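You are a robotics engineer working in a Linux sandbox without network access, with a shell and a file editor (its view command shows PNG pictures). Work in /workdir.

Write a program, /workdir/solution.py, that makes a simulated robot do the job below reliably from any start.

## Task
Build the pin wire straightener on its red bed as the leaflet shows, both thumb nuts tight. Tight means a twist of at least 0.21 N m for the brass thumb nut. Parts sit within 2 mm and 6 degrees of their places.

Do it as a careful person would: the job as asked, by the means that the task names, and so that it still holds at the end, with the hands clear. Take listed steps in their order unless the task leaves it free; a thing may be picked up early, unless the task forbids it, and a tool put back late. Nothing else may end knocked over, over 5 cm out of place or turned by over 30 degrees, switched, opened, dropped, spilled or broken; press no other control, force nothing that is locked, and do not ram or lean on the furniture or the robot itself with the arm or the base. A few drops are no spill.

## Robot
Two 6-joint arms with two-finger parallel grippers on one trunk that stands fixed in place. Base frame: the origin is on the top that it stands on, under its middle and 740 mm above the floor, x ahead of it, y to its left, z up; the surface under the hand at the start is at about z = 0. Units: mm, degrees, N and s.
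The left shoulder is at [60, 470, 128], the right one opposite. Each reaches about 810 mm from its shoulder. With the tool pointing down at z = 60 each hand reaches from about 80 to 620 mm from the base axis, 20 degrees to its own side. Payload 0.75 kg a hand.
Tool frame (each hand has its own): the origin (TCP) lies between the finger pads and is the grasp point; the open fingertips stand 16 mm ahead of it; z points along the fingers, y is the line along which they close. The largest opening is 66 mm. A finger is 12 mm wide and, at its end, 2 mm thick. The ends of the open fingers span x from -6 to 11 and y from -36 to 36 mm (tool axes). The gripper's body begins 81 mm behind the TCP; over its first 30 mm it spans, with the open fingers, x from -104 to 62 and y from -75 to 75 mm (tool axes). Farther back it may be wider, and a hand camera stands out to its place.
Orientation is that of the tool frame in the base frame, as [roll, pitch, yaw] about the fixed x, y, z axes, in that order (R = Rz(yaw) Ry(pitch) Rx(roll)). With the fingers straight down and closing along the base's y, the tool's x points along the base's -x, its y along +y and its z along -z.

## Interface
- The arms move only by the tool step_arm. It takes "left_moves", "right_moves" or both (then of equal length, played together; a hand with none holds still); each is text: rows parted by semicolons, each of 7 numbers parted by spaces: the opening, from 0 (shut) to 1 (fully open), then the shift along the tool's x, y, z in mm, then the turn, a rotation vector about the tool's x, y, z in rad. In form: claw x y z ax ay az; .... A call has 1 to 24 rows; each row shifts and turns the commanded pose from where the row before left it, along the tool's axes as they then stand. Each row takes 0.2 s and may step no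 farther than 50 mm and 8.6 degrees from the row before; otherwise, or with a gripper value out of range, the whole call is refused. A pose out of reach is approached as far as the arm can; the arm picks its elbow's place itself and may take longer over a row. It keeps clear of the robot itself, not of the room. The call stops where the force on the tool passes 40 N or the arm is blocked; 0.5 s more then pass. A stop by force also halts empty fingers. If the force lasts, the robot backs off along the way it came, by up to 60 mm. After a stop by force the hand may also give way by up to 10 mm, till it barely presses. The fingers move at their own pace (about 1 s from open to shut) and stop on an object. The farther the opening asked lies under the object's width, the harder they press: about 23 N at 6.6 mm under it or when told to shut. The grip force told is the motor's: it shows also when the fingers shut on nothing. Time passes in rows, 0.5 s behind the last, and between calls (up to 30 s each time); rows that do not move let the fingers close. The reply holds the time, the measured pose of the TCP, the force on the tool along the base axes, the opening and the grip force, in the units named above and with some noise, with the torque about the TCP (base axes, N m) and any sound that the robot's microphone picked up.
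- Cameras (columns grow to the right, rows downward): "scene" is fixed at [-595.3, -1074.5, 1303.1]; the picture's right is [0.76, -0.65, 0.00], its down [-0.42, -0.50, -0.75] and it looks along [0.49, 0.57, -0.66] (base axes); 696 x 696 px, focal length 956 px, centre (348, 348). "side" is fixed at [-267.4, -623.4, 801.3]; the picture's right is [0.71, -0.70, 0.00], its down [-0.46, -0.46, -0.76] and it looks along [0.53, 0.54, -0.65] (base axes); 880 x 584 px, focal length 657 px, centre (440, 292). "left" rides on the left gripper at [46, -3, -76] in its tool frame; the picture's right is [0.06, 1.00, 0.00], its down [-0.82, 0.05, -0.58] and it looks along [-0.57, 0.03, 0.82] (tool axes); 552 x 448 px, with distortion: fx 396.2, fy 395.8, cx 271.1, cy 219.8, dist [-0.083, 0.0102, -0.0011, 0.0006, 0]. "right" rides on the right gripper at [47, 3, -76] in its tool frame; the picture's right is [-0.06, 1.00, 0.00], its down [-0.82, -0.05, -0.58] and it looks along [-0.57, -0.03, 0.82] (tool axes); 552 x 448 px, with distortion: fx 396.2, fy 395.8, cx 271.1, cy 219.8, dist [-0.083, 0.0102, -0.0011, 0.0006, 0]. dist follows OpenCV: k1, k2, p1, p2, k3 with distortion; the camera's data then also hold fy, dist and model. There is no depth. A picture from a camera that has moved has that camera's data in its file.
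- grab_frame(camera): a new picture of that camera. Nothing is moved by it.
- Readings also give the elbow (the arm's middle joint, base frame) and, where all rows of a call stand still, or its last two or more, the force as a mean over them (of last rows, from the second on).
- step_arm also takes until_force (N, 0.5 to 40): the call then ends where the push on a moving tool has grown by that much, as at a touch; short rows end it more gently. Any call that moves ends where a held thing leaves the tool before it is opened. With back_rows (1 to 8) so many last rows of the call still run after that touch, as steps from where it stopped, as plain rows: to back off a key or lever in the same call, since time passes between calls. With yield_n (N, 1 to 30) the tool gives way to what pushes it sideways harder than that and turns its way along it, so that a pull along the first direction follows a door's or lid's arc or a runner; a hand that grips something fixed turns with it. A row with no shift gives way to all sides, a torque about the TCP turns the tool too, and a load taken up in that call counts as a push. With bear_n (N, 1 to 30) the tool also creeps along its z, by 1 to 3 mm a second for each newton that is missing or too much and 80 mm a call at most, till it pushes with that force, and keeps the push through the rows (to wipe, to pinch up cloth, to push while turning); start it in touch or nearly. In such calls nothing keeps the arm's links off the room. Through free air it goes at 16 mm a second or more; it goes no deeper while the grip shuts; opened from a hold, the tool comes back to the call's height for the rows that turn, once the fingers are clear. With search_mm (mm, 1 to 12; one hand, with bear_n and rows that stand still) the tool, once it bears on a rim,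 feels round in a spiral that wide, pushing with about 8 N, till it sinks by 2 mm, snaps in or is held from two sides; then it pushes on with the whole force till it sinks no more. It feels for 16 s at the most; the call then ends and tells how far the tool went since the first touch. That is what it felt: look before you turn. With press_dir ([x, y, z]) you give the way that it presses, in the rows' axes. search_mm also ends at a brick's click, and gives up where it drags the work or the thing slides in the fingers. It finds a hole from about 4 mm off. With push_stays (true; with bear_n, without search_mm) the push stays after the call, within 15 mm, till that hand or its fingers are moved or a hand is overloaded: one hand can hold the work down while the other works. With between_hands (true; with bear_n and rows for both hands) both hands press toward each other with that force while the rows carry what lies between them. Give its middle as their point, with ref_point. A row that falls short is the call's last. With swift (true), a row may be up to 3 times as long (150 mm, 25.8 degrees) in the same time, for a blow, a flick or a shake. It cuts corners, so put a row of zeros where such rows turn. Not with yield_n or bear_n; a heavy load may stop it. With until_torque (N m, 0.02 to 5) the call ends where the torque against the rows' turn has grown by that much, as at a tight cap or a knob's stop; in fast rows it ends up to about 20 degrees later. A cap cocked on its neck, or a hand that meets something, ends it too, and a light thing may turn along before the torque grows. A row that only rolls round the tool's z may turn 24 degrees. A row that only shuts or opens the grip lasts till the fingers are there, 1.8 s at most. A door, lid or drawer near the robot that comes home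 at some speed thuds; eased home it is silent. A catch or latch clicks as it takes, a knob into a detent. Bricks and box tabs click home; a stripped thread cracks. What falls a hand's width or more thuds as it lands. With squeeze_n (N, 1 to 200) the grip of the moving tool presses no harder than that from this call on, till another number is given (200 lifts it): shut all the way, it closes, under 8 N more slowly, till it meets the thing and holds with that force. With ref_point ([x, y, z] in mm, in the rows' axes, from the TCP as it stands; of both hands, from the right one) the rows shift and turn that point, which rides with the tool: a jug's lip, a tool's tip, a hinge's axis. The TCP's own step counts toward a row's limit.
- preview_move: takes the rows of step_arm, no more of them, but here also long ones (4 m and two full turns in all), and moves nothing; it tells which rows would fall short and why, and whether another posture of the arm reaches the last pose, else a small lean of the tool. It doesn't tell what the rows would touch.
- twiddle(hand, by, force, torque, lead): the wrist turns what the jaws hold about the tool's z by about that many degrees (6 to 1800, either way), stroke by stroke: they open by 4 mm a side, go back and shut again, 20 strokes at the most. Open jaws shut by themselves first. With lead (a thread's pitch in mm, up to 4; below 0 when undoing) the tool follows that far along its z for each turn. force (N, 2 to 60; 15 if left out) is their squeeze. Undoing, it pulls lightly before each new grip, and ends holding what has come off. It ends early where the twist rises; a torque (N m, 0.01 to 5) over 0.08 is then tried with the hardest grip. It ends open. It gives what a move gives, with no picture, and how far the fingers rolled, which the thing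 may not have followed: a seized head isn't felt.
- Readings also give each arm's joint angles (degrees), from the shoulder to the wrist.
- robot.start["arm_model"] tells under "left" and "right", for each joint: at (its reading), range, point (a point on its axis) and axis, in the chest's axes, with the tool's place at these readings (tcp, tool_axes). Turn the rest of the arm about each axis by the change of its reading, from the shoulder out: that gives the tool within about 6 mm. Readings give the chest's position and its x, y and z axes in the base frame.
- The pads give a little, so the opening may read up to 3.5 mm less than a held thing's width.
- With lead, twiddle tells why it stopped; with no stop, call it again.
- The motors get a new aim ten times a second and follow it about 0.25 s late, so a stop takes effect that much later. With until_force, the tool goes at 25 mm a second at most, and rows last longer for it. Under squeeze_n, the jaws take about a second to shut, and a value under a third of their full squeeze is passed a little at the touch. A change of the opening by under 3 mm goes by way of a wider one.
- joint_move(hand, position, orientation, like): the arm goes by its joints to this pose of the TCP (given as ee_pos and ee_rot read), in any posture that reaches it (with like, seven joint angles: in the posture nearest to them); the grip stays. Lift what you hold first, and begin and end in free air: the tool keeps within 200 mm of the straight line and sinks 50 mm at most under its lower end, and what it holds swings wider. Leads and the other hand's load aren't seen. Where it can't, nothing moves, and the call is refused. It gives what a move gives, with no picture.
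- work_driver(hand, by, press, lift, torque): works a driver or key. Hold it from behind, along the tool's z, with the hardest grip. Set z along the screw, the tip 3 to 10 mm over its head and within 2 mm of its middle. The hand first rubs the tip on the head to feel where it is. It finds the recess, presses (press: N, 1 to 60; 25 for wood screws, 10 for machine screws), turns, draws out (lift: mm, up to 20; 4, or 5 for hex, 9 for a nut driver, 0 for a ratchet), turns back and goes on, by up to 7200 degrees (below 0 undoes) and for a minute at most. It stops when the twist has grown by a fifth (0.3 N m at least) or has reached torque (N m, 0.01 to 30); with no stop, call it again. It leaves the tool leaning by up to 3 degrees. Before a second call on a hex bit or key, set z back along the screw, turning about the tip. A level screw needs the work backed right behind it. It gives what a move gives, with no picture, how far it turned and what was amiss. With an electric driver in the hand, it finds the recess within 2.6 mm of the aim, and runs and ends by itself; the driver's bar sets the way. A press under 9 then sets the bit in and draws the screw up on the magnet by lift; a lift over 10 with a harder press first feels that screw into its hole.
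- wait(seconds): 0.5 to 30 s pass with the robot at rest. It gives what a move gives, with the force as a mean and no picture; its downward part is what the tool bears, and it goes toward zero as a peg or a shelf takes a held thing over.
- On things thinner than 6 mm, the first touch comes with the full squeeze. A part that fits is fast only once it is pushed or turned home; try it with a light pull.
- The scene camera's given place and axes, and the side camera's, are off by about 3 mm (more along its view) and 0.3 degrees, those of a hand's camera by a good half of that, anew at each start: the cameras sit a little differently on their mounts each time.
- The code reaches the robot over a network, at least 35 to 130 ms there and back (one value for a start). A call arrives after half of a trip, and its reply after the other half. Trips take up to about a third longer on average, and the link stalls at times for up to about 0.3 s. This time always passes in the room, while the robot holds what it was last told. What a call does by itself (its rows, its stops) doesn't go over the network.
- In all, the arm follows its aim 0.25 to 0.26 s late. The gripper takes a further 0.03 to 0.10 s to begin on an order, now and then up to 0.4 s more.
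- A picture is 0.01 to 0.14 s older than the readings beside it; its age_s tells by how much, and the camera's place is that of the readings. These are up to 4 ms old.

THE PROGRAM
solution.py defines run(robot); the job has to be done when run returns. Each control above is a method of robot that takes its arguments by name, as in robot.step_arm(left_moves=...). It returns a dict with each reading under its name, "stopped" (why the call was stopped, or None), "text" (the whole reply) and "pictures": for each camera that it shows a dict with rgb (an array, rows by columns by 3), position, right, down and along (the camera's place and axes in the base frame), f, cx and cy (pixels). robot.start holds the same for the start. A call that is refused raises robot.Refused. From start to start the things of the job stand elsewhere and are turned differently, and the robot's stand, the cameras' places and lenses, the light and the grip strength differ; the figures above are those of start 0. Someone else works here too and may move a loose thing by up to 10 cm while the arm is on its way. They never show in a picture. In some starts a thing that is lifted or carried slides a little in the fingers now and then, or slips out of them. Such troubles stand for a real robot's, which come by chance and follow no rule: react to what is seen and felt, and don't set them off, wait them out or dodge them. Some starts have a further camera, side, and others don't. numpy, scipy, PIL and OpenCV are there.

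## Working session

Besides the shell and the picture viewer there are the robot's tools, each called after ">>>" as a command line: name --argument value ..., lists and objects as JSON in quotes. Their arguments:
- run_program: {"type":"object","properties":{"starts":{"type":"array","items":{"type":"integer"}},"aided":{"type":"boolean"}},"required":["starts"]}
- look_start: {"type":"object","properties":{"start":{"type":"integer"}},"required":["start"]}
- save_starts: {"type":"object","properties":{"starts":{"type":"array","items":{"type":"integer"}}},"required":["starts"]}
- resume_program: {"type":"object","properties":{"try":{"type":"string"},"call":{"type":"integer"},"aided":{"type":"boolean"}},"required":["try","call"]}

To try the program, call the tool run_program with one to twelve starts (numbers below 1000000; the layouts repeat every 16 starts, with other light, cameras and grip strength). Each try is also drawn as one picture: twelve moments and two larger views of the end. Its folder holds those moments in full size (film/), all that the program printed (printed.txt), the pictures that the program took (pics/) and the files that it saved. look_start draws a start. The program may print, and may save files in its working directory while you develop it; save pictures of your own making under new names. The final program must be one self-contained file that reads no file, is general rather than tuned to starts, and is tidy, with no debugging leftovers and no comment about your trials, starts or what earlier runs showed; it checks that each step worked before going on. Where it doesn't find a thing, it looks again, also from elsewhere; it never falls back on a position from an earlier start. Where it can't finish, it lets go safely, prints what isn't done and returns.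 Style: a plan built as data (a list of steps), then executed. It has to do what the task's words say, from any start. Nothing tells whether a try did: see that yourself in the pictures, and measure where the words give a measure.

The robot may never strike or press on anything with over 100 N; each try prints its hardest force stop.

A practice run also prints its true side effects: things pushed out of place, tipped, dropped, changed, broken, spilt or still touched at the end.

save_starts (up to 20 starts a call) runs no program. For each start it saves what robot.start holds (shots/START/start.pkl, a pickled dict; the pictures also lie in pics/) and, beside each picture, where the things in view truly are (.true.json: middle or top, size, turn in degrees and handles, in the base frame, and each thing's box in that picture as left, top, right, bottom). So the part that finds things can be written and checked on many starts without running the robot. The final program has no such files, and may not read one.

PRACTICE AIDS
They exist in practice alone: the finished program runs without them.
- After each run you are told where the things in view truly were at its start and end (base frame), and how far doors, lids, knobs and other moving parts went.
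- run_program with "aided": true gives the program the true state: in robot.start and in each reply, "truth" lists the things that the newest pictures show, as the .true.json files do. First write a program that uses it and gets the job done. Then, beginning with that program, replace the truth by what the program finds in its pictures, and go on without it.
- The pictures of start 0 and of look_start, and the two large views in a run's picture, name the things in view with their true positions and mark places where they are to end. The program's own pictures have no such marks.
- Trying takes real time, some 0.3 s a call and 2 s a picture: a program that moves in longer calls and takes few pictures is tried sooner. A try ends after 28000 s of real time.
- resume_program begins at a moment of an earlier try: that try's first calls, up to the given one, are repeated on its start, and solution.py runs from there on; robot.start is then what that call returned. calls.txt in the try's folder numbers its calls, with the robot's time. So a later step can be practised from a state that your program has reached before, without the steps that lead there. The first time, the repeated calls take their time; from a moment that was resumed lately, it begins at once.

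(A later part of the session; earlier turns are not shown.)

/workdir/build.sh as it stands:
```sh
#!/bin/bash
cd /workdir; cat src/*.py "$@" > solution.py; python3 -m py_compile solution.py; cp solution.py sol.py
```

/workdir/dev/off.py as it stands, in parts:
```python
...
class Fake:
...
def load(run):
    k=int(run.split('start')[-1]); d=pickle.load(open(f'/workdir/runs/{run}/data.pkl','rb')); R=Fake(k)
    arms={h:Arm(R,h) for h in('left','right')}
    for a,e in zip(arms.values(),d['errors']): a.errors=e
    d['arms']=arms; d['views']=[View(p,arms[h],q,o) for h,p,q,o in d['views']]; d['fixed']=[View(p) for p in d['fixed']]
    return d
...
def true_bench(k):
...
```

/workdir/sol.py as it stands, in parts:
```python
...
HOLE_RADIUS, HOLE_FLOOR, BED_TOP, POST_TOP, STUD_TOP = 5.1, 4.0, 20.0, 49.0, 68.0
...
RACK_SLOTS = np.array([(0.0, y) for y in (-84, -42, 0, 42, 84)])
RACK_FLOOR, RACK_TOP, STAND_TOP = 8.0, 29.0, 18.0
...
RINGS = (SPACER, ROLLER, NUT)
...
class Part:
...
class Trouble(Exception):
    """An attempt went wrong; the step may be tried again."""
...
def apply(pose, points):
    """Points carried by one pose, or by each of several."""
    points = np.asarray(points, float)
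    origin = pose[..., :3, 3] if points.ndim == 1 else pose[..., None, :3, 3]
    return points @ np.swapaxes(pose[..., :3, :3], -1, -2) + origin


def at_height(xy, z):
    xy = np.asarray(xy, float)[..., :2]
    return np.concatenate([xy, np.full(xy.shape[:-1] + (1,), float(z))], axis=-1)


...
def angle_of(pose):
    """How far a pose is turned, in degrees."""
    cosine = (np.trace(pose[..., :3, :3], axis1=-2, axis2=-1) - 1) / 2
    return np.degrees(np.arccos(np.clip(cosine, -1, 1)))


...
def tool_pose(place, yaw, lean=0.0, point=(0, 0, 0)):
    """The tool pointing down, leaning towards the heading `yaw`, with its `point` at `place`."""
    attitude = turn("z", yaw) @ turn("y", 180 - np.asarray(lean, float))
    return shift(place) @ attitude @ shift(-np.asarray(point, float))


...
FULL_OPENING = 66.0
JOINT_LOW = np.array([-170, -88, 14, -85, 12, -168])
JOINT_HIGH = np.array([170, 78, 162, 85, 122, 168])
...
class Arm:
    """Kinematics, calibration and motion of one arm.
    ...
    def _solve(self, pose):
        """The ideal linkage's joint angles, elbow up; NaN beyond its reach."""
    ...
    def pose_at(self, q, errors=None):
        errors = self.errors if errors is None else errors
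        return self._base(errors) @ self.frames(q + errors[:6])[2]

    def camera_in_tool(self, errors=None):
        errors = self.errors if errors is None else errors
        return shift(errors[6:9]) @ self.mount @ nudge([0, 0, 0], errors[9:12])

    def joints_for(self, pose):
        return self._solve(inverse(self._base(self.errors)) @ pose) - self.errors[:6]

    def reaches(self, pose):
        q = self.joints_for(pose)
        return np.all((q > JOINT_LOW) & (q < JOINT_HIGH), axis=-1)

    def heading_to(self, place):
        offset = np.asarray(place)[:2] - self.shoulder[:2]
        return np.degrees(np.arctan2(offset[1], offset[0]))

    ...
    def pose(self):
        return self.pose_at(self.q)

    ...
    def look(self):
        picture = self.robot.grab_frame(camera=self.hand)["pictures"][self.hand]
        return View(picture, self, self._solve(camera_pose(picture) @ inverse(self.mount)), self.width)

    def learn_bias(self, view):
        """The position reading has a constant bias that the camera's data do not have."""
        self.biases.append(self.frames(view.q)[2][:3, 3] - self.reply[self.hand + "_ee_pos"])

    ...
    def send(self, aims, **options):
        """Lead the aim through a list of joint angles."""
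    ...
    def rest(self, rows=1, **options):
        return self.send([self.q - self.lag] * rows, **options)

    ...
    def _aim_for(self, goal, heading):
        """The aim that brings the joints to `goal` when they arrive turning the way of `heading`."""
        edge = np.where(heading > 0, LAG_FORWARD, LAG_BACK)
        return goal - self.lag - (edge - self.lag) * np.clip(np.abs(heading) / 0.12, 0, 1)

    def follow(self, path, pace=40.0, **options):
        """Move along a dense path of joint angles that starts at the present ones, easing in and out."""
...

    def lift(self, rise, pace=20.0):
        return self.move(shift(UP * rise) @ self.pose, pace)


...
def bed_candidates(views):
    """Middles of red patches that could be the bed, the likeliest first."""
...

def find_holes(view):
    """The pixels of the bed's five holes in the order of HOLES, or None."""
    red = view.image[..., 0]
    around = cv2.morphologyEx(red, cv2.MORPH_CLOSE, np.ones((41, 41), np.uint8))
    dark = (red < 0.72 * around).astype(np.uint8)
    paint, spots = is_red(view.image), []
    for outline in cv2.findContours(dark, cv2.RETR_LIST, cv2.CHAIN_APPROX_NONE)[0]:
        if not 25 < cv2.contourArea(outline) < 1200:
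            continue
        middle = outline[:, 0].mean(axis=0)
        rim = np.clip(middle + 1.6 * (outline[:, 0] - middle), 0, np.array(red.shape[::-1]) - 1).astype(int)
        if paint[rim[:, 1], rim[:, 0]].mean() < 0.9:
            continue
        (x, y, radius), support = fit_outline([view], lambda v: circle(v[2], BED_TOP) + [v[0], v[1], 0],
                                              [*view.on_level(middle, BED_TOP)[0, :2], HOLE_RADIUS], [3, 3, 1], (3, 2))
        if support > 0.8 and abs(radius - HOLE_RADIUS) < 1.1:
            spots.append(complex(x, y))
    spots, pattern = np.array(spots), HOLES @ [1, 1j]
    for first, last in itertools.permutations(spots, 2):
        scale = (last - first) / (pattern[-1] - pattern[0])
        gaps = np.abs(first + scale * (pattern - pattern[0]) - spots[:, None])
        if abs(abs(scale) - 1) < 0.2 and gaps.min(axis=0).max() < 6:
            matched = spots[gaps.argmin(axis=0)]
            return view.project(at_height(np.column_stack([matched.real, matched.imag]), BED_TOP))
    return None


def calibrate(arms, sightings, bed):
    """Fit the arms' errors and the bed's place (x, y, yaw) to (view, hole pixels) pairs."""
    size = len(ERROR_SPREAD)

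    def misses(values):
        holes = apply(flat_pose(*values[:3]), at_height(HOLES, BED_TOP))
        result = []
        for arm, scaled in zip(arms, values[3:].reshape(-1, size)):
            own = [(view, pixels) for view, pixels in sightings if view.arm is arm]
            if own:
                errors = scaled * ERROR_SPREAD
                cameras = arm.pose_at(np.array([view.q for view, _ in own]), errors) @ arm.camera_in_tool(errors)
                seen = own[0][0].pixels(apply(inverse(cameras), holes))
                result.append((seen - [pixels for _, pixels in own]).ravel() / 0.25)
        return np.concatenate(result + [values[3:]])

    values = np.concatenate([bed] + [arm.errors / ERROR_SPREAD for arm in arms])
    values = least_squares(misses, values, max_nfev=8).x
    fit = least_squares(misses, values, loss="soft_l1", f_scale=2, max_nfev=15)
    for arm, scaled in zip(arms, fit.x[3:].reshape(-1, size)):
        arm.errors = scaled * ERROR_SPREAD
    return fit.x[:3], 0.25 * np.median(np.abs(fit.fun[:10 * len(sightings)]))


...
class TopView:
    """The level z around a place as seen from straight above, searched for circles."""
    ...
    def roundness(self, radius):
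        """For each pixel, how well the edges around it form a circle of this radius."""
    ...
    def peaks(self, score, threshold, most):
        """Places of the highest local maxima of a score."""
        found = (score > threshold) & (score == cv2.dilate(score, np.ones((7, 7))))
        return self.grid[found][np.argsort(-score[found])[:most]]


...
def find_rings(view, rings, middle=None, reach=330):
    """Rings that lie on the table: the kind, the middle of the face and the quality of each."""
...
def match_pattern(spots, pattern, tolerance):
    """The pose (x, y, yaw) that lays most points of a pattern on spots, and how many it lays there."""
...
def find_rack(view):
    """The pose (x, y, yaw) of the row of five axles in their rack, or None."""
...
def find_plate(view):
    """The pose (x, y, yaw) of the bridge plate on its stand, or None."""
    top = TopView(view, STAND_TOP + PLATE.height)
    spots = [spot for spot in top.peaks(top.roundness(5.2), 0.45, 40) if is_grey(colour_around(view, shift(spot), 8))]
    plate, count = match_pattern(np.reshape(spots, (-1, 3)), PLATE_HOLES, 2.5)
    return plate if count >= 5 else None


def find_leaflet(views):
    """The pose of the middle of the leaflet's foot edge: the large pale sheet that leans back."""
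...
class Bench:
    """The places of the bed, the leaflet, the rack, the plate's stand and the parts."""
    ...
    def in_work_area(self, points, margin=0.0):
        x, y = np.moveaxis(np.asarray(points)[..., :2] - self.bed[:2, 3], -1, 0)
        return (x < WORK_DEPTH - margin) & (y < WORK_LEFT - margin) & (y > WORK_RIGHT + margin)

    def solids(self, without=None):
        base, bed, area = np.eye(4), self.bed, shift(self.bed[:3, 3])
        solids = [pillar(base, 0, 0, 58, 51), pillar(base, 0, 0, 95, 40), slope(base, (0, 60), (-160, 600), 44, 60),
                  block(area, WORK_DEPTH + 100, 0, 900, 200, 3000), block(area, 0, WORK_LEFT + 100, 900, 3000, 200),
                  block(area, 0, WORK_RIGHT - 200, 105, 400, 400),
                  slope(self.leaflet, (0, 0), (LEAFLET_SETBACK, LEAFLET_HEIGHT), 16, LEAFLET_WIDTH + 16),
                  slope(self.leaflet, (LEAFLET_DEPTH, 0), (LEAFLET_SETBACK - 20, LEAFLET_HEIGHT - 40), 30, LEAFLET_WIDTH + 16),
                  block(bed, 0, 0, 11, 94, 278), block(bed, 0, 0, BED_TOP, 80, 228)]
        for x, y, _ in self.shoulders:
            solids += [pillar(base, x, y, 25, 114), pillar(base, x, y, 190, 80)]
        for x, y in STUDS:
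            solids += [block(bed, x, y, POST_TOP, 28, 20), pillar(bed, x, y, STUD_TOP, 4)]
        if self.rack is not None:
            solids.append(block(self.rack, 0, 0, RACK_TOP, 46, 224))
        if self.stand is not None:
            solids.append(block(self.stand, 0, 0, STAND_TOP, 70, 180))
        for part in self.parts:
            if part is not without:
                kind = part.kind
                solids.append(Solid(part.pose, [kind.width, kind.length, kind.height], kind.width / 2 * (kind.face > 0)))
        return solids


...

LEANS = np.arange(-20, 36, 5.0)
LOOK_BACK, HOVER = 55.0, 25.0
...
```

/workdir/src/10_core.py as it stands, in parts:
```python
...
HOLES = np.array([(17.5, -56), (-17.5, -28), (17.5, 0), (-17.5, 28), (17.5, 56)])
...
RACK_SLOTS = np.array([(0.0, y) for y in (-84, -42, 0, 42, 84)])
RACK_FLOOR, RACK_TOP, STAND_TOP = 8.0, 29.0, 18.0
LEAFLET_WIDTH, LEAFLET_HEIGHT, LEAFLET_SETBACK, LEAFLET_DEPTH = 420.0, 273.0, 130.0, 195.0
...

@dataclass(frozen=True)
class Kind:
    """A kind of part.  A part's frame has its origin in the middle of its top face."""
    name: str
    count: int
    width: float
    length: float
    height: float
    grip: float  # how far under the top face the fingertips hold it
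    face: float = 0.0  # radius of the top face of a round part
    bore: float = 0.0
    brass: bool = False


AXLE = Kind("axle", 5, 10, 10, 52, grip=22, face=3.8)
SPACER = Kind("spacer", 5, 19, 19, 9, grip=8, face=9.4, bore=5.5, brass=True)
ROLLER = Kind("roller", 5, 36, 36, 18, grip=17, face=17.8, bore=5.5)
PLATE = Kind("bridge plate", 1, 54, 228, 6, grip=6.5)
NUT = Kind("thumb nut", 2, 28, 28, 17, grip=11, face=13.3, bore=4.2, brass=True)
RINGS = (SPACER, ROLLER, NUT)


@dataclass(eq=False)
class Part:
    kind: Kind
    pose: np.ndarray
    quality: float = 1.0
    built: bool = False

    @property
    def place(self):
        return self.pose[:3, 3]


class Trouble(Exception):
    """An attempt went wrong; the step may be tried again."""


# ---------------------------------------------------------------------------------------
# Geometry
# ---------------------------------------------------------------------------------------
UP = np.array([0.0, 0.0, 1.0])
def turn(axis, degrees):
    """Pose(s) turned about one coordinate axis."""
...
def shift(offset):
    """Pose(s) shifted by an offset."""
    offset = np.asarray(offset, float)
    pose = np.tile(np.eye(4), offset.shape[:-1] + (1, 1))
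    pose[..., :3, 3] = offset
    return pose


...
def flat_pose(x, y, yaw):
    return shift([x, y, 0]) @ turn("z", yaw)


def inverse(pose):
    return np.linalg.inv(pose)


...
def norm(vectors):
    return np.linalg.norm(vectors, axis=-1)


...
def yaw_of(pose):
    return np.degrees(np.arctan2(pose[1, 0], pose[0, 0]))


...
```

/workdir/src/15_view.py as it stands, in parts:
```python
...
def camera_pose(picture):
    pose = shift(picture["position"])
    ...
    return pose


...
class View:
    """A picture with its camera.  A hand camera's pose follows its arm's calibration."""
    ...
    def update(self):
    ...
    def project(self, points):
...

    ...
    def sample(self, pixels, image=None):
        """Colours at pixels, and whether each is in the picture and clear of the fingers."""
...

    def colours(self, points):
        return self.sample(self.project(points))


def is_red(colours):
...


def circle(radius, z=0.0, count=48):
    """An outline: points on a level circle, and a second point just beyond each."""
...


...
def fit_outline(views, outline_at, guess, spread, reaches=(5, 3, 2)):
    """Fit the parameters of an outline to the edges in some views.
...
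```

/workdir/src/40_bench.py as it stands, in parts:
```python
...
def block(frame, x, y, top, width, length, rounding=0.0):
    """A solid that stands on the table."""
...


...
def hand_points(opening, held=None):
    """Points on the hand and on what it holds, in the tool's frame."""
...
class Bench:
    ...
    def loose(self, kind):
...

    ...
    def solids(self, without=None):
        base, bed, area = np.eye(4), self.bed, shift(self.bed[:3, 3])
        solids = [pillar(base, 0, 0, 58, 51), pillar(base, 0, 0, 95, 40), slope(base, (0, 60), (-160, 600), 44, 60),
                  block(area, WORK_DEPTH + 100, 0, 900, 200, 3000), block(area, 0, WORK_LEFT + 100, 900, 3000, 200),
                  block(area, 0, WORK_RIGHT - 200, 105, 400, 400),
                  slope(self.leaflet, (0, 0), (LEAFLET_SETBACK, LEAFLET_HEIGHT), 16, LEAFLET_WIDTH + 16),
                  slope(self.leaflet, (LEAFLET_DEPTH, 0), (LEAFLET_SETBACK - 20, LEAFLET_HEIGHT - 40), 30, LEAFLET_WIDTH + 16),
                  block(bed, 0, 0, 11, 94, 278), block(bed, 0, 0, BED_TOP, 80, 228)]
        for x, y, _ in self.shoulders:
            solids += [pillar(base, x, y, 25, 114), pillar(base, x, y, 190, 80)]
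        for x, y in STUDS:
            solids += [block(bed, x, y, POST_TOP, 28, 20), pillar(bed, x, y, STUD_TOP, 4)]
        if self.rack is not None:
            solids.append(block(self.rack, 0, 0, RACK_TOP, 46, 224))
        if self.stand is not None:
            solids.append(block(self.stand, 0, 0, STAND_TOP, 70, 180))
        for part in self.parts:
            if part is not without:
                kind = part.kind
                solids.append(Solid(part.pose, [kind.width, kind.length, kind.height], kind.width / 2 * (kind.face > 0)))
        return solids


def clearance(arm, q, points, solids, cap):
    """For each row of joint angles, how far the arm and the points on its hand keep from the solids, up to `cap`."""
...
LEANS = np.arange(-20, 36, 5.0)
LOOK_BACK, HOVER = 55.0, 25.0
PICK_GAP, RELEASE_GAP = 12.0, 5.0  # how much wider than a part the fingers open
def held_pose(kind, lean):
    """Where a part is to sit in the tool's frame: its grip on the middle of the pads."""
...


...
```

View /workdir/v/a.png

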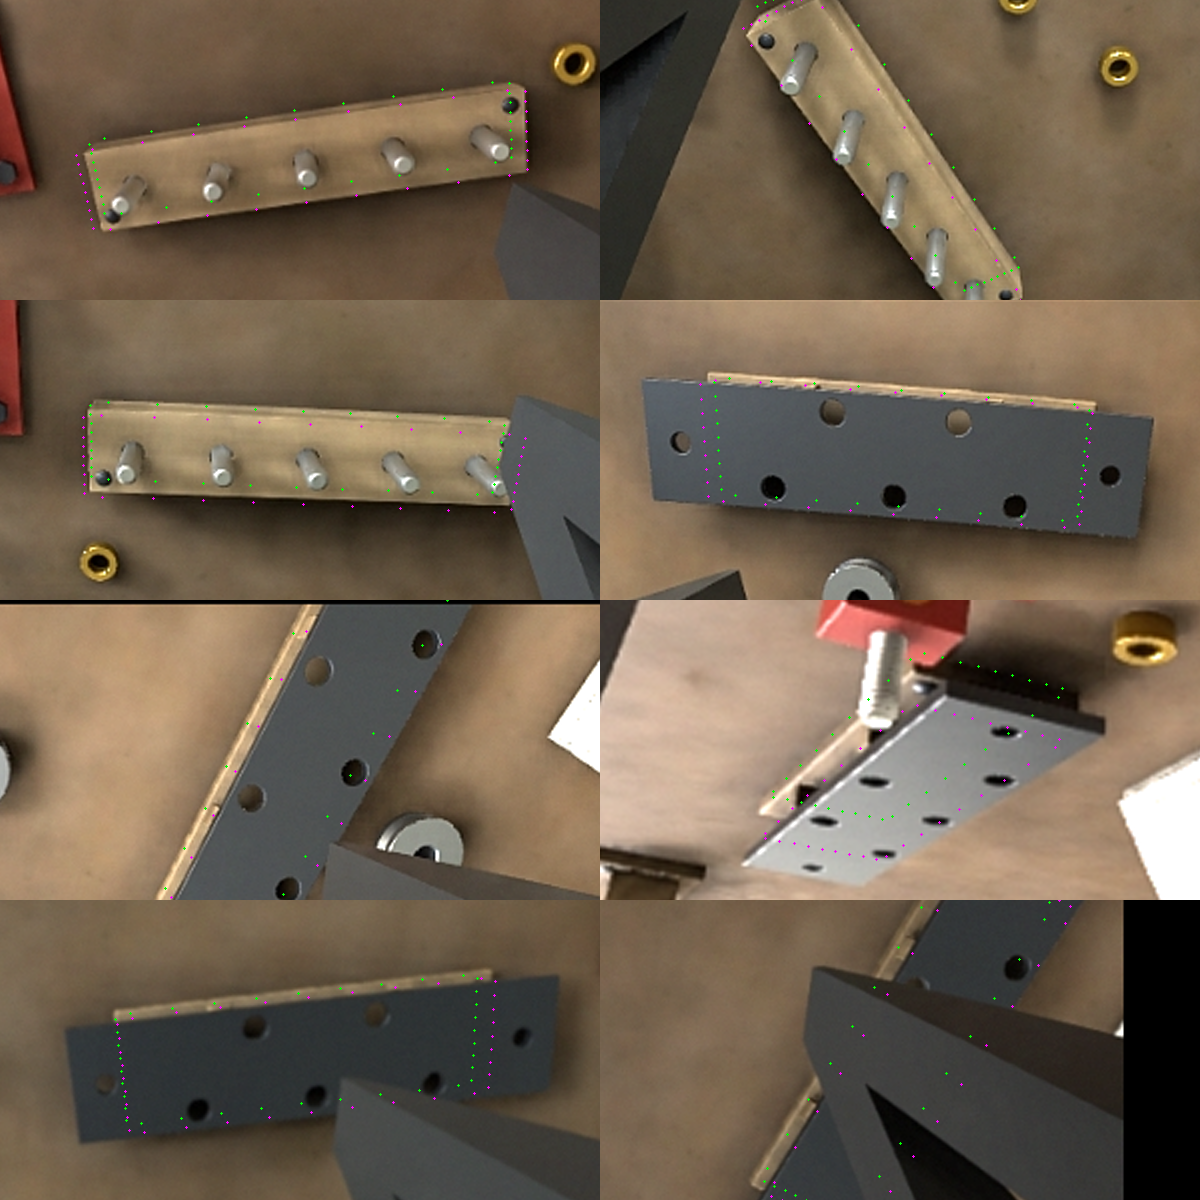

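```bash
cd /workdir; python3 - <<'EOF'
s=open('src/40_bench.py').read()
s=s.replace("block(self.rack, 0, 0, RACK_TOP, 46, 224)","block(self.rack, 0, 0, RACK_TOP, 40, 212)").replace("block(self.stand, 0, 0, STAND_TOP, 70, 180)","block(self.stand, 0, 0, 8, 58, 178)")
a=s.index('@dataclass\nclass Stance')
s=s[:a]+'''@dataclass
class Stance:
    """How an arm stands when its part is at a place."""
    arm: Arm
    lean: float
    yaw: float
    cost: float

    def tool(self, kind, place):
        return shift(place) @ turn("z", self.yaw) @ inverse(held_pose(kind, self.lean))


def best_stance(arm, lean, kind, pose, solids, taking, rise):
    """The cheapest stance in which to take a part from a pose, or to leave it there.

    `rise` is how far straight up the part has to go, or come from.
    """
    yaws = yaw_of(pose) + (np.array([0.0, 180]) if kind is PLATE else np.arange(0, 360, 7.5))
    tools = Stance(arm, lean, yaws, 0).tool(kind, pose[:3, 3])
    ways = [tools, shift(UP * rise / 2) @ tools, shift(UP * rise) @ tools]
    if taking:
        ways += [tools @ shift(-UP * LOOK_BACK / 2), tools @ shift(-UP * LOOK_BACK)]
    q = arm.joints_for(np.stack(ways, axis=1))
    room = np.minimum(q - JOINT_LOW, JOINT_HIGH - q).min(axis=1)
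    costs = np.where(room.min(axis=1) > 0, 0.0, np.inf)
    rows = np.flatnonzero(costs == 0)
    if len(rows):
        beside = [solid for solid in solids if solid.top > pose[2, 3] - kind.grip]
        points = hand_points(kind.width + (PICK_GAP if taking else RELEASE_GAP))
        gap = clearance(arm, q[rows].reshape(-1, 6), points, beside, 12).reshape(len(rows), -1).min(axis=1)
        costs[rows] = np.where(gap > 0, 60 / (np.maximum(gap, 0) + 1), np.inf)
        costs[rows] += 0.25 * np.maximum(25 - room[rows], 0).sum(axis=1) + 0.015 * np.abs(q[rows, 0, 5])
    return Stance(arm, lean, yaws[costs.argmin()], costs.min() + 0.1 * abs(lean))


def plan_transfer(arms, bench, part, goal, rise, leans=LEANS):
    """The cheapest pair of stances in which one arm takes a part and leaves it at a goal, or None."""
    solids, best, least = bench.solids(without=part), None, np.inf
    for lean in sorted(leans, key=abs):
        if least < 13 + 0.2 * abs(lean):
            break
        for arm in arms:
            take = best_stance(arm, lean, part.kind, part.pose, solids, True, LIFT)
            if take.cost + 4 < least:
                leave = best_stance(arm, lean, part.kind, goal, solids, False, rise)
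                if take.cost + leave.cost < least:
                    best, least = (take, leave), take.cost + leave.cost
    return best


'''
s=s.replace("LOOK_BACK, HOVER = 55.0, 25.0","LOOK_BACK, LIFT, HOVER = 55.0, 45.0, 20.0")
open('src/40_bench.py','w').write(s)
s=open('src/10_core.py').read()
s=s.replace("RACK_FLOOR, RACK_TOP, STAND_TOP = 8.0, 29.0, 18.0","RACK_FLOOR, RACK_TOP, STAND_TOP = 8.0, 26.0, 18.0")
open('src/10_core.py','w').write(s)
EOF
./build.sh; cat > dev/plantest.py <<'EOF'
sys=__import__('sys'); sys.path.insert(0,'/workdir/dev')
from off import *
for k in map(int,sys.argv[1:]):
    arms,B=true_bench(k); t=time.process_time(); out=[]
    for kd,tg,order,rise in((AXLE,56,range(5),45),(SPACER,29,range(5),60),(ROLLER,47,(2,1,3,0,4),55),(PLATE,55,[None],45)):
        o=[]
        for i in order:
            tgt=B.bed@shift([*(HOLES[i] if i is not None else (0,0)),tg]); best=None
            L=B.loose(kd)
            if not L: continue
            p=min(L,key=lambda p:norm(p.place-tgt[:3,3])); b=plan_transfer(arms,B,p,tgt,rise)
            o.append(f"{b[0].arm.hand[0]}{b[0].lean:.0f}:{b[0].cost:.0f}+{b[1].cost:.0f}" if b else f"X{p.place[:2].astype(int).tolist()}")
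            p.pose=tgt; p.built=True
        out.append(' '.join(o))
    print(k,round(time.process_time()-t),' | '.join(out[1:]))
EOF
python3 dev/plantest.py 0 2 5 6 & python3 dev/plantest.py 13 14 15 11; wait
cat > /tmp/a.py <<'EOF'
sys=__import__('sys'); sys.path.insert(0,'/workdir/dev')
from off import *
arms,B=true_bench(14); p=[p for p in B.parts if p.place[0]>560 and p.kind is ROLLER][0]; a=arms[1]
B.leaflet=flat_pose(490+2,-112+2,0)
for lean in(-20,-10,0,10,20,30):
    yaws=np.arange(0,360,15.); T=Stance(a,lean,yaws,0).tool(ROLLER,p.place); q=a.joints_for(T); ok=a.reaches(T)
    g=clearance(a,q[ok],hand_points(48),[s for s in B.solids(p)],12); print(lean,yaws[ok][g.argmax()],g.max())
EOF
python3 /tmp/a.py
```

```text
13 9 l0:7+7 l0:7+7 l0:5+7 l0:5+7 l-20:12+10 | l0:5+5 l5:7+6 l0:5+6 l30:9+12 l35:10+17 | l30:11+12
14 6 r0:5+7 r0:5+7 l15:6+9 l-5:5+10 l0:5+8 | r0:5+5 r0:5+5 r0:5+7 X[563, -364] r5:8+7 | r0:6+8
15 7 r5:6+8 l5:10+8 l0:7+8 l0:5+7 l0:5+7 | r5:8+7 r0:5+5 l0:5+6 r0:5+6 r15:6+11 | r5:6+8
11 6 r0:5+7 l10:7+9 l10:16+9 l0:5+7 l0:5+7 | r0:5+6 r0:6+5 r0:5+7 r0:5+6 r0:5+6 | r0:6+8
0 5 l10:8+9 l0:5+7 l0:5+7 l0:5+7 l0:5+7 | l0:5+6 r0:5+5 r0:5+8 r0:5+6 r15:10+8 | r0:5+8
2 8 l5:6+8 l10:7+8 l0:7+7 l0:5+7 l0:5+7 | l0:5+5 l0:5+6 l30:10+9 r0:5+9 r25:9+18 | r20:8+10
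5 11 l5:6+8 l0:9+7 l0:5+7 l0:15+7 l0:5+7 | l0:5+5 l10:7+7 l35:10+10 r-20:7+11 r35:10+29 | r30:9+12
6 8 r10:7+9 l10:6+9 l5:5+9 l0:5+7 l-15:14+10 | r0:5+6 r0:5+5 r0:5+7 r-5:6+6 r0:5+6 | r0:6+8
-20 285.0 12.0
-10 240.0 0.436798095703125
0 255.0 -0.398895263671875
10 120.0 -0.7385382062888084
20 120.0 -1.3032334230607603
30 30.0 3.617462158203125
```

```bash
cd /workdir; python3 - <<'EOF'
s=open('src/40_bench.py').read()
s=s.replace("LEANS = np.arange(-20, 36, 5.0)","LEANS = np.arange(-30, 36, 5.0)")
open('src/40_bench.py','w').write(s)

s=open('src/20_arm.py').read()
s=s.replace('''    def lift(self, rise, pace=20.0):''','''    def steer(self, pose, point, tolerance, tries=8):
        """Correct the aim until a point of the tool is level with, and within `tolerance` of, its place at `pose`."""
        for attempt in range(tries + 1):
            miss = apply(pose, point) - apply(self.pose, point)
            LOG("   steer", attempt, miss, angle_of(inverse(pose) @ self.pose).round(2), self.joints_for(pose) - self.q, self.lag)
            if attempt == tries or (norm(miss[:2]) < tolerance and abs(miss[2]) < 1.5):
                return norm(miss[:2])
            goal = self.joints_for(pose)
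            self.send([self._aim_for(goal, goal - self.q)])

    def lift(self, rise, pace=20.0):''')
open('src/20_arm.py','w').write(s)

s=open('src/30_calib.py').read()
a=s.index('def find_holes'); b=s.index('def calibrate')
s=s[:a]+'''def find_holes(view, bed, trusted):
    """The pixels of the bed's five holes in the order of HOLES (NaN where hidden), or None.

    Unless the bed's pose is `trusted`, all five have to be in view.
    """
    top, spots = TopView(view, BED_TOP, bed[:3, 3], 180), []
    for peak in top.peaks(top.roundness(HOLE_RADIUS), 0.5, 15):
        (x, y, radius), support = fit_outline([view], lambda v: circle(v[2], BED_TOP) + [v[0], v[1], 0],
                                              [*peak[:2], HOLE_RADIUS], [3, 3, 1], (3, 2))
        paint, seen = view.colours(circle(8.5)[0] + peak)
        if support > 0.8 and abs(radius - HOLE_RADIUS) < 1.1 and np.mean(is_red(paint) & seen) > 0.8:
            spots.append((x, y, BED_TOP))
    spots = np.reshape(spots, (-1, 3))
    fitted, count = match_pattern(spots, HOLES, 8.0)
    if count < (3 if trusted else 5):
        return None
    gaps = norm(apply(flat_pose(*fitted) if count == 5 else bed, at_height(HOLES, BED_TOP)) - spots[:, None])
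    pixels = np.where(gaps.min(axis=0)[:, None] < 8, view.project(spots[gaps.argmin(axis=0)]), np.nan)
    return pixels if np.isfinite(pixels).sum() >= 6 else None


'''+s[b:]
s=s.replace('''"""Fit the arms' errors and the bed's place (x, y, yaw) to (view, hole pixels) pairs."""''','''"""Fit the arms' errors and the bed's pose to (view, hole pixels) pairs; gives that pose and the misfit."""''')
s=s.replace("result.append((seen - [pixels for _, pixels in own]).ravel() / 0.25)","result.append(np.nan_to_num(seen - [pixels for _, pixels in own]).ravel() / 0.25)")
s=s.replace("values = np.concatenate([bed] + [arm","values = np.concatenate([bed[:2, 3], [yaw_of(bed)]] + [arm")
s=s.replace("return fit.x[:3], 0.25","return flat_pose(*fit.x[:3]), 0.25")
open('src/30_calib.py','w').write(s)
EOF
mv src/30_calib.py src/37_calib.py
cat > src/50_survey.py <<'EOF'
# ---------------------------------------------------------------------------------------
# Getting about, and looking around
# ---------------------------------------------------------------------------------------

# Views of the bed for calibration: yaw off the arm's heading, lean, and the camera's distance.
BED_VIEWS = [(0, 5, 290), (40, -5, 250), (-25, -5, 270), (60, 10, 210), (30, 25, 260), (0, 20, 210),
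             (-35, 25, 270), (-50, 5, 230), (-20, 10, 190), (15, -8, 195), (25, 5, 340)]
BEST_RAY = np.array([-np.sin(np.radians(25)), 0, np.cos(np.radians(25))])
TRAVEL_GAP = 25.0


class Scout:
    """Moves the arms between places without touching anything, and keeps the bench's map."""

    def __init__(self, robot):
        self.robot = robot
        self.arms = [Arm(robot, hand) for hand in ("left", "right")]
        self.bench = Bench([arm.shoulder for arm in self.arms])
        self.fixed_cameras = [name for name in ("scene", "side") if name in robot.start["pictures"]]
        self.views, self.sightings = [], []

    # Getting about

    def gaps(self, arm, q):
        """How far an arm, with what it holds, keeps from everything at each row of joint angles."""
        points = hand_points(arm.opening, arm.held)
        return np.minimum(clearance(arm, q, points, self.bench.solids(), TRAVEL_GAP),
                          apply(arm.pose_at(q), points)[..., 2].min(axis=1))

    def travel(self, arm, pose):
        """Bring an arm to a pose by the first route that keeps clear, with the other arm out of the way."""
        for other in self.arms:
            if other is not arm and self.in_the_way(other):
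                self.swing(other, self.parking(other))
        self.swing(arm, pose)

    def swing(self, arm, pose):
        def raised(q, height):
            tool = arm.pose_at(q)
            return arm.joints_for(shift(UP * max(height - tool[2, 3], 0)) @ tool)

        def tucked(q):
            tool = tool_pose(at_height(arm.shoulder + apply(turn("z", q[0]), [290, 0, 0]), 230), q[0] - q[5])
            return arm.joints_for(tool)

        start, goal = arm.q, arm.joints_for(pose)
        if not np.isfinite(goal).all():
            raise Trouble("a pose is out of reach")
        routes = [[]] + [[raised(start, height), raised(goal, height)] for height in (130, 180)]
        routes += [[raised(start, 150), tucked(start), tucked(goal), raised(goal, 150)]]
        best, widest = None, -np.inf
        for route in routes:
            corners = [q for q in [start, *route, goal] if np.isfinite(q).all()]
            path = np.vstack([np.linspace(a, b, 2 + int(np.abs(b - a).max() / 2)) for a, b in zip(corners, corners[1:])])
            gaps = self.gaps(arm, path)
            # Near its ends a route may keep as close as they are.
            places = arm.pose_at(path)[:, :3, 3]
            needed = np.minimum.reduce([gaps[end] + 0.15 * norm(places - places[end]) for end in (0, -1)])
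            spare = (gaps - np.minimum(needed, TRAVEL_GAP)).min()
            if spare > widest:
                best, widest, narrowest = path, spare, gaps[1:].min() - min(gaps[0], 0)
            if spare > -2:
                break
        LOG("  swing", arm.hand, pose[:3, 3], len(route), round(widest, 1), round(narrowest, 1))
        if narrowest < -1:
            raise Trouble("there is no clear way")
        if arm.follow(best)["stopped"]:
            raise Trouble("the arm was stopped on its way")

    @staticmethod
    def parking(arm):
        return tool_pose(at_height(arm.shoulder + [240, -30 * arm.side, 0], 260), 0)

    def in_the_way(self, arm):
        return norm(arm.pose[:3, 3] - self.parking(arm)[:3, 3]) > 40

    def park(self):
        for arm in sorted(self.arms, key=lambda arm: -arm.pose[2, 3]):
            if self.in_the_way(arm):
                self.swing(arm, self.parking(arm))

    def look_from(self, arm, pose, opening=FULL_OPENING):
        arm.opening = opening
        self.travel(arm, pose)
        return arm.look()

    def viewpoint(self, arm, target, yaw, lean, distance):
        """A reachable, clear pose near the wished one from which the hand's camera sees a target, or None."""
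        options = itertools.product((0, -15, 15, -30, 30), (0, 6, 12, 20, 28), (0, 25, 50, 90, 140))
        options = np.array(sorted(options, key=lambda option: np.abs(option) @ [1, 1.5, 0.5]))
        poses = tool_pose(target, yaw + options[:, 0], lean + options[:, 1],
                          arm.mount[:3, 3] + BEST_RAY * (distance + options[:, 2:]))
        for pose in poses[arm.reaches(poses, 6)]:
            if self.gaps(arm, arm.joints_for(pose)[None])[0] >= TRAVEL_GAP:
                return pose
        return None

    # Looking around

    def find_bed(self):
        """Rough places of the bed and the leaflet from the fixed cameras, and again with the arms out of their view."""
        views = [View(self.robot.start["pictures"][name]) for name in self.fixed_cameras]
        for _ in range(2):
            candidates = bed_candidates(views)
            self.bench.bed = flat_pose(*(candidates[0] if candidates else (300, 0)), 0)
            self.bench.leaflet = find_leaflet(views)
            if not any(map(self.in_the_way, self.arms)):
                break
            self.park()
            views = [View(self.robot.grab_frame(camera=name)["pictures"][name]) for name in self.fixed_cameras]
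        self.views = views

    def calibrate_arms(self):
        """Look at the bare bed's holes from many sides with each arm, the nearer one first."""
        for arm in sorted(self.arms, key=lambda arm: norm(arm.shoulder - self.bench.bed[:3, 3])):
            count = 0
            for turned, lean, distance in BED_VIEWS:
                target = at_height(self.bench.bed[:3, 3], BED_TOP)
                pose = self.viewpoint(arm, target, arm.heading_to(target) + turned * arm.side, lean, distance)
                if pose is None:
                    continue
                view = self.look_from(arm, pose)
                arm.learn_bias(view)
                self.views.append(view)
                pixels = find_holes(view, self.bench.bed, trusted=count >= 3)
                LOG(" bedview", arm.hand, turned, lean, distance, None if pixels is None else np.isfinite(pixels).sum() // 2)
                if pixels is not None:
                    self.sightings.append((view, pixels))
                    count += 1
                    if count <= 4:
                        self.bench.bed, _ = calibrate(self.arms, self.sightings, self.bench.bed)
            if count < 4:
                raise Trouble(f"the {arm.hand} hand's camera does not find the bed's holes")
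            self.bench.bed, misfit = calibrate(self.arms, self.sightings, self.bench.bed)
            LOG("calib", arm.hand, count, misfit, self.bench.bed[:2, 3], yaw_of(self.bench.bed), arm.errors)
        for view in self.views:
            view.update()
        self.bench.leaflet = find_leaflet(self.views)

    def note_rings(self, view, middle=None, reach=330):
        """Enter the loose rings that a view shows into the map; gives those parts."""
        noted = []
        for kind, place, quality in find_rings(view, RINGS, middle, reach):
            if not self.bench.in_work_area(place, -50) or self.bench.on_fixture(place):
                continue
            quality *= min(1.0, (300 / norm(place - view.pose[:3, 3])) ** 0.5)
            part = next((part for part in self.bench.parts if part.kind in RINGS and not part.built
                         and norm(part.place[:2] - place[:2]) < 16), None)
            if part is None:
                part = Part(kind, shift(place), quality)
                self.bench.parts.append(part)
            elif quality >= part.quality - 0.05 or (part.kind is kind and view.arm and middle is not None):
                part.kind, part.pose, part.quality = kind, shift(place), quality
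            noted.append(part)
        return noted

    def note_view(self, view):
        bench = self.bench
        self.note_rings(view, *(() if view.arm else (bench.bed[:3, 3], 520)))
        if view.arm and bench.rack is None and (rack := find_rack(view)) is not None:
            bench.rack = flat_pose(*rack)
            bench.parts += [Part(AXLE, bench.rack @ shift([*slot, RACK_FLOOR + AXLE.height])) for slot in RACK_SLOTS]
        if view.arm and bench.stand is None and (stand := find_plate(view)) is not None:
            bench.stand = flat_pose(*stand)
            bench.parts.append(Part(PLATE, bench.stand @ shift(UP * (STAND_TOP + PLATE.height))))

    def missing(self, kinds):
        return [kind for kind in kinds if sum(part.kind is kind for part in self.bench.parts) < kind.count]

    def search(self, kinds, earlier=(), most=30):
        """Take the views that show most of what is least seen so far, until all parts of these kinds are found."""
        grid = at_height(np.mgrid[20:700:35, -900:900:35].reshape(2, -1).T, 15)
        grid = grid[self.bench.in_work_area(grid, 60)]
        grid = grid[np.min([solid.distance(grid) for solid in self.bench.solids()[:-len(self.bench.parts) or None]], axis=0) > -10]
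        options = []
        for arm in self.arms:
            headings, radii, turns, leans = np.mgrid[-105:46:15, 210:520:75, -135:136:45, -15:16:15].reshape(4, -1)
            places = arm.shoulder + radii[:, None] * turn("z", headings * arm.side)[:, :3, 0]
            poses = tool_pose(at_height(places, 235), headings * arm.side + turns, leans)
            poses = poses[arm.reaches(poses, 5)]
            arm.opening = FULL_OPENING
            poses = poses[self.gaps(arm, arm.joints_for(poses)) >= TRAVEL_GAP]
            lens = next(view for view in self.views if view.arm is arm)
            options += [(arm, pose, shown) for pose, shown in zip(poses, lens.shows(poses @ arm.camera_in_tool(), grid))]
        unseen = np.prod([1 - 0.7 * view.shows(view.pose[None], grid)[0] for view in earlier if view.arm] + [np.ones(len(grid))], axis=0)
        for _ in range(most):
            if not self.missing(kinds):
                return
            gains = [(shown @ unseen) * (1.0 if self.in_the_way(arm) else 0.7) for arm, _, shown in options]
            arm, pose, shown = options.pop(int(np.argmax(gains)))
            view = self.look_from(arm, pose)
            self.views.append(view)
            self.note_view(view)
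            unseen *= 1 - 0.7 * shown
            LOG(" search", arm.hand, pose[:3, 3], round(max(gains), 1), [kind.name for kind in self.missing(kinds)])

    def survey(self):
        for view in reversed(self.views):
            self.note_view(view)
        self.search((AXLE, PLATE) + RINGS, self.views)
        self.bench.leaflet = find_leaflet(self.views)


EOF
python3 - <<'EOF'
s=open('/workdir/src/15_view.py').read()
s=s.replace('''    def colours(self, points):''','''    def shows(self, poses, points):
        """How well this camera would show each point from each of some poses, from 0 to 1."""
        local = apply(inverse(poses), points)
        _, seen = self.sample(self.pixels(local), self.clear)
        return seen * (local[..., 2] > 50) * np.clip((520 - norm(local)) / 170, 0, 1)

    def colours(self, points):''')
open('/workdir/src/15_view.py','w').write(s)
s=open('/workdir/src/20_arm.py').read()
s=s.replace('''    def reaches(self, pose):
        q = self.joints_for(pose)
        return np.all((q > JOINT_LOW) & (q < JOINT_HIGH), axis=-1)''','''    def reaches(self, pose, spare=0.0):
        q = self.joints_for(pose)
        return np.all((q > JOINT_LOW + spare) & (q < JOINT_HIGH - spare), axis=-1)''')
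s=s.replace('''        picture = self.robot.grab_frame(camera=self.hand)["pictures"][self.hand]
        return View(picture, self, self._solve(camera_pose(picture) @ inverse(self.mount)), self.width)
''','''        """A picture taken at rest."""
        self.rest()
        picture = self.robot.grab_frame(camera=self.hand)["pictures"][self.hand]
        return View(picture, self, self._solve(camera_pose(picture) @ inverse(self.mount)), self.width)
''')
open('/workdir/src/20_arm.py','w').write(s)
s=open('/workdir/src/40_bench.py').read()
s=s.replace('''    def solids(self, without=None):''','''    def on_fixture(self, place):
        """Whether a place lies on the bed, the rack or the plate's stand."""
        areas = [(self.bed, 47, 139), (self.rack, 20, 106), (self.stand, 27, 88)]
        return any(frame is not None and np.all(np.abs(apply(inverse(frame), place)[:2]) < half) for frame, *half in areas)

    def solids(self, without=None):''')
open('/workdir/src/40_bench.py','w').write(s)
EOF
cat > dev/harness.py <<'EOF'

# ---- dev harness
import pickle,time,os,traceback
np.set_printoptions(precision=2,suppress=True,linewidth=190)
_out=None; _R=None
def LOG(*a):
    global _out
    if _out is None: _out=open('out.txt','w')
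    print(f'[{_R.n} {_R.t:.0f}]' if _R else '',*[round(float(x),2) if isinstance(x,(float,np.floating)) else x for x in a],file=_out,flush=True)
class Proxy:
    def __init__(s,r,n=0): s.r=r; s.n=n; s.t=0; s.start=r.start; s.Refused=r.Refused; s.pics=0
    def __getattr__(s,k):
        f=getattr(s.r,k)
        def g(**kw):
            rep=f(**kw); s.n+=1; s.t=rep.get('time',s.t)
            if k not in('step_arm','grab_frame') or rep.get('stopped') or len(kw)>1: LOG('    >',k,{a:b for a,b in kw.items() if 'moves' not in a},'::',rep['text'].split('\n')[0][:300] if not rep.get('stopped') else rep['stopped'])
            return rep
        return g
def keep(name,obj):
    pickle.dump(obj,open(name+'.pkl','wb'))
def keep_view(tag,v,**extra):
    keep(f'view_{_R.n:04d}_{tag}',dict(picture=v.picture,hand=v.arm.hand,q=v.q,opening=v.opening,errors=v.arm.errors,mount=v.arm.mount,**extra))
def checkpoint(b,tag):
    rob=b.robot; b.robot=None
    for a in b.arms: a.robot=None
    views,si=b.views,b.sightings; b.views=[next(v for v in views if v.arm is a) for a in b.arms]; b.sightings=[]
    def cv(o):
        if isinstance(o,Kind): return ('K',o.name)
    class Pk(pickle.Pickler):
        def persistent_id(s,o): return ('K',o.name) if isinstance(o,Kind) else ('C',o.__name__) if isinstance(o,type) and o.__name__ in globals() and globals()[o.__name__] is o and o.__name__!='Rotation' else None
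    Pk(open(f'ck_{_R.n:04d}_{tag}.pkl','wb')).dump(b); b.robot=rob; b.views,b.sightings=views,si
    for a in b.arms: a.robot=rob
def restore(path,robot=None):
    class Up(pickle.Unpickler):
        def persistent_load(s,i): return globals()[i[1]] if i[0]=='C' else next(k for k in(AXLE,PLATE)+RINGS if k.name==i[1])
    b=Up(open(path,'rb')).load(); b.robot=robot
    for a in b.arms: a.robot=robot
    return b
EOF
cat > dev/t_survey.py <<'EOF'
def run(robot):
    global _R
    _R=robot=Proxy(robot); b=Scout(robot)
    b.find_bed(); LOG('bed',b.bench.bed[:2,3],b.bench.leaflet[:2,3]); b.calibrate_arms(); b.survey()
    for p in b.bench.parts: LOG(p.kind.name,p.place,p.quality)
    LOG('leaflet',b.bench.leaflet[:2,3],yaw_of(b.bench.leaflet),time.process_time())
    b.park(); checkpoint(b,'survey'); print([k.name for k in b.missing((AXLE,PLATE)+RINGS)],len(b.views))
    keep('data',dict(bed=b.bench.bed,errors=[a.errors for a in b.arms],fixed=[v.picture for v in b.views if not v.arm],views=[(v.arm.hand,v.picture,v.q,v.opening) for v in b.views if v.arm]))
EOF
./build.sh dev/harness.py dev/t_survey.py; cat > /tmp/a.py <<'EOF'
sys=__import__('sys'); sys.path.insert(0,'/workdir/dev')
from off import *
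import sol; sol.LOG=lambda *a: None
for r in ('005_start6','005_start14'):
    d=load(r); bed=flat_pose(*d['bed']); t=time.process_time()
    print([None if (p:=find_holes(v,bed,True)) is None else int(np.isfinite(p).sum()//2) for v in d['views']],time.process_time()-t)
b=Scout(Fake(14)); b.arms=list(d['arms'].values()); b.bench.bed=bed; b.views=d['fixed']+d['views'][5:16]+d['views'][21:]; b.bench.leaflet=find_leaflet(b.views)
class A(Exception): pass
def lf(arm,pose,o=66): print(arm.hand,pose[:3,3],yaw_of(pose)); arm.q=arm.joints_for(pose); return d['views'][1]
b.look_from=lf; t=time.process_time(); b.survey(); print(time.process_time()-t)
print(b.viewpoint(b.arms[0],np.array([330,-40,20.]),-60,5,250))
EOF
python3 /tmp/a.py 2>&1 | tail -45
```

```text
[None, None, 5, None, None, 5, 5, 5, 5, 5, None, 4, 5, None, 5, 5, None, 5, 5, None, None, 5, 5, 4, 5, 5, 5, 5, 5, 5, 5, 5] 5.315331132
[None, None, None, None, None, 5, 5, 5, 5, 5, None, 4, 5, 4, 5, 5, None, None, 3, None, None, 5, 5, 4, 5, 5, 5, 5, 5, 5, 5, 5] 4.857855124
left [262.84 415.55 235.  ] 165.00000000000003
right [ 420.  -470.1  235. ] -135.0
left [133.76 194.61 235.  ] 60.00000000000001
left [501.67 214.9  235.  ] -120.00000000000001
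right [  60.  -185.1  235. ] 135.0
left [261.53 268.37 235.  ] -135.0
right [ 345.  -470.1  235. ] -135.0
left [570.  469.9 235. ] 90.00000000000001
left [202.5  223.08 235.  ] -15.000000000000002
right [   5.65 -267.26  235.  ] -120.00000000000001
right [ 480.18 -357.51  235.  ] -120.00000000000001
left [306.82 327.4  235.  ] -165.00000000000003
right [ 270.  -470.1  235. ] -45.00000000000001
left [501.67 214.9  235.  ] 150.0
left [153.17 122.17 235.  ] -30.00000000000001
right [ 570.  -470.1  235. ] -90.00000000000001
left [306.82 327.4  235.  ] -74.99999999999999
right [ 501.67 -215.1   235.  ] -150.0
right [  60.  -260.1  235. ] -90.00000000000001
left [495.  469.9 235. ] 90.00000000000001
left [ 60.  184.9 235. ] 180.0
left [501.67 214.9  235.  ] 105.00000000000001
right [ 208.49 -321.61  235.  ] 135.0
left [335.29 396.14 235.  ] 29.999999999999996
right [ 501.67 -215.1   235.  ] 120.00000000000001
right [ 133.76 -194.81  235.  ] -60.00000000000001
left [495.  469.9 235. ] 135.0
right [ 501.67 -215.1   235.  ] -105.00000000000001
left [202.5  223.08 235.  ] -105.00000000000001
right [ 262.84 -415.75  235.  ] -29.999999999999996
47.034098248999996
[[ -0.5    0.87   0.04 296.38]
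 [  0.86   0.5   -0.08  23.84]
 [ -0.09   0.    -1.   164.74]
 [  0.     0.     0.     1.  ]]
```

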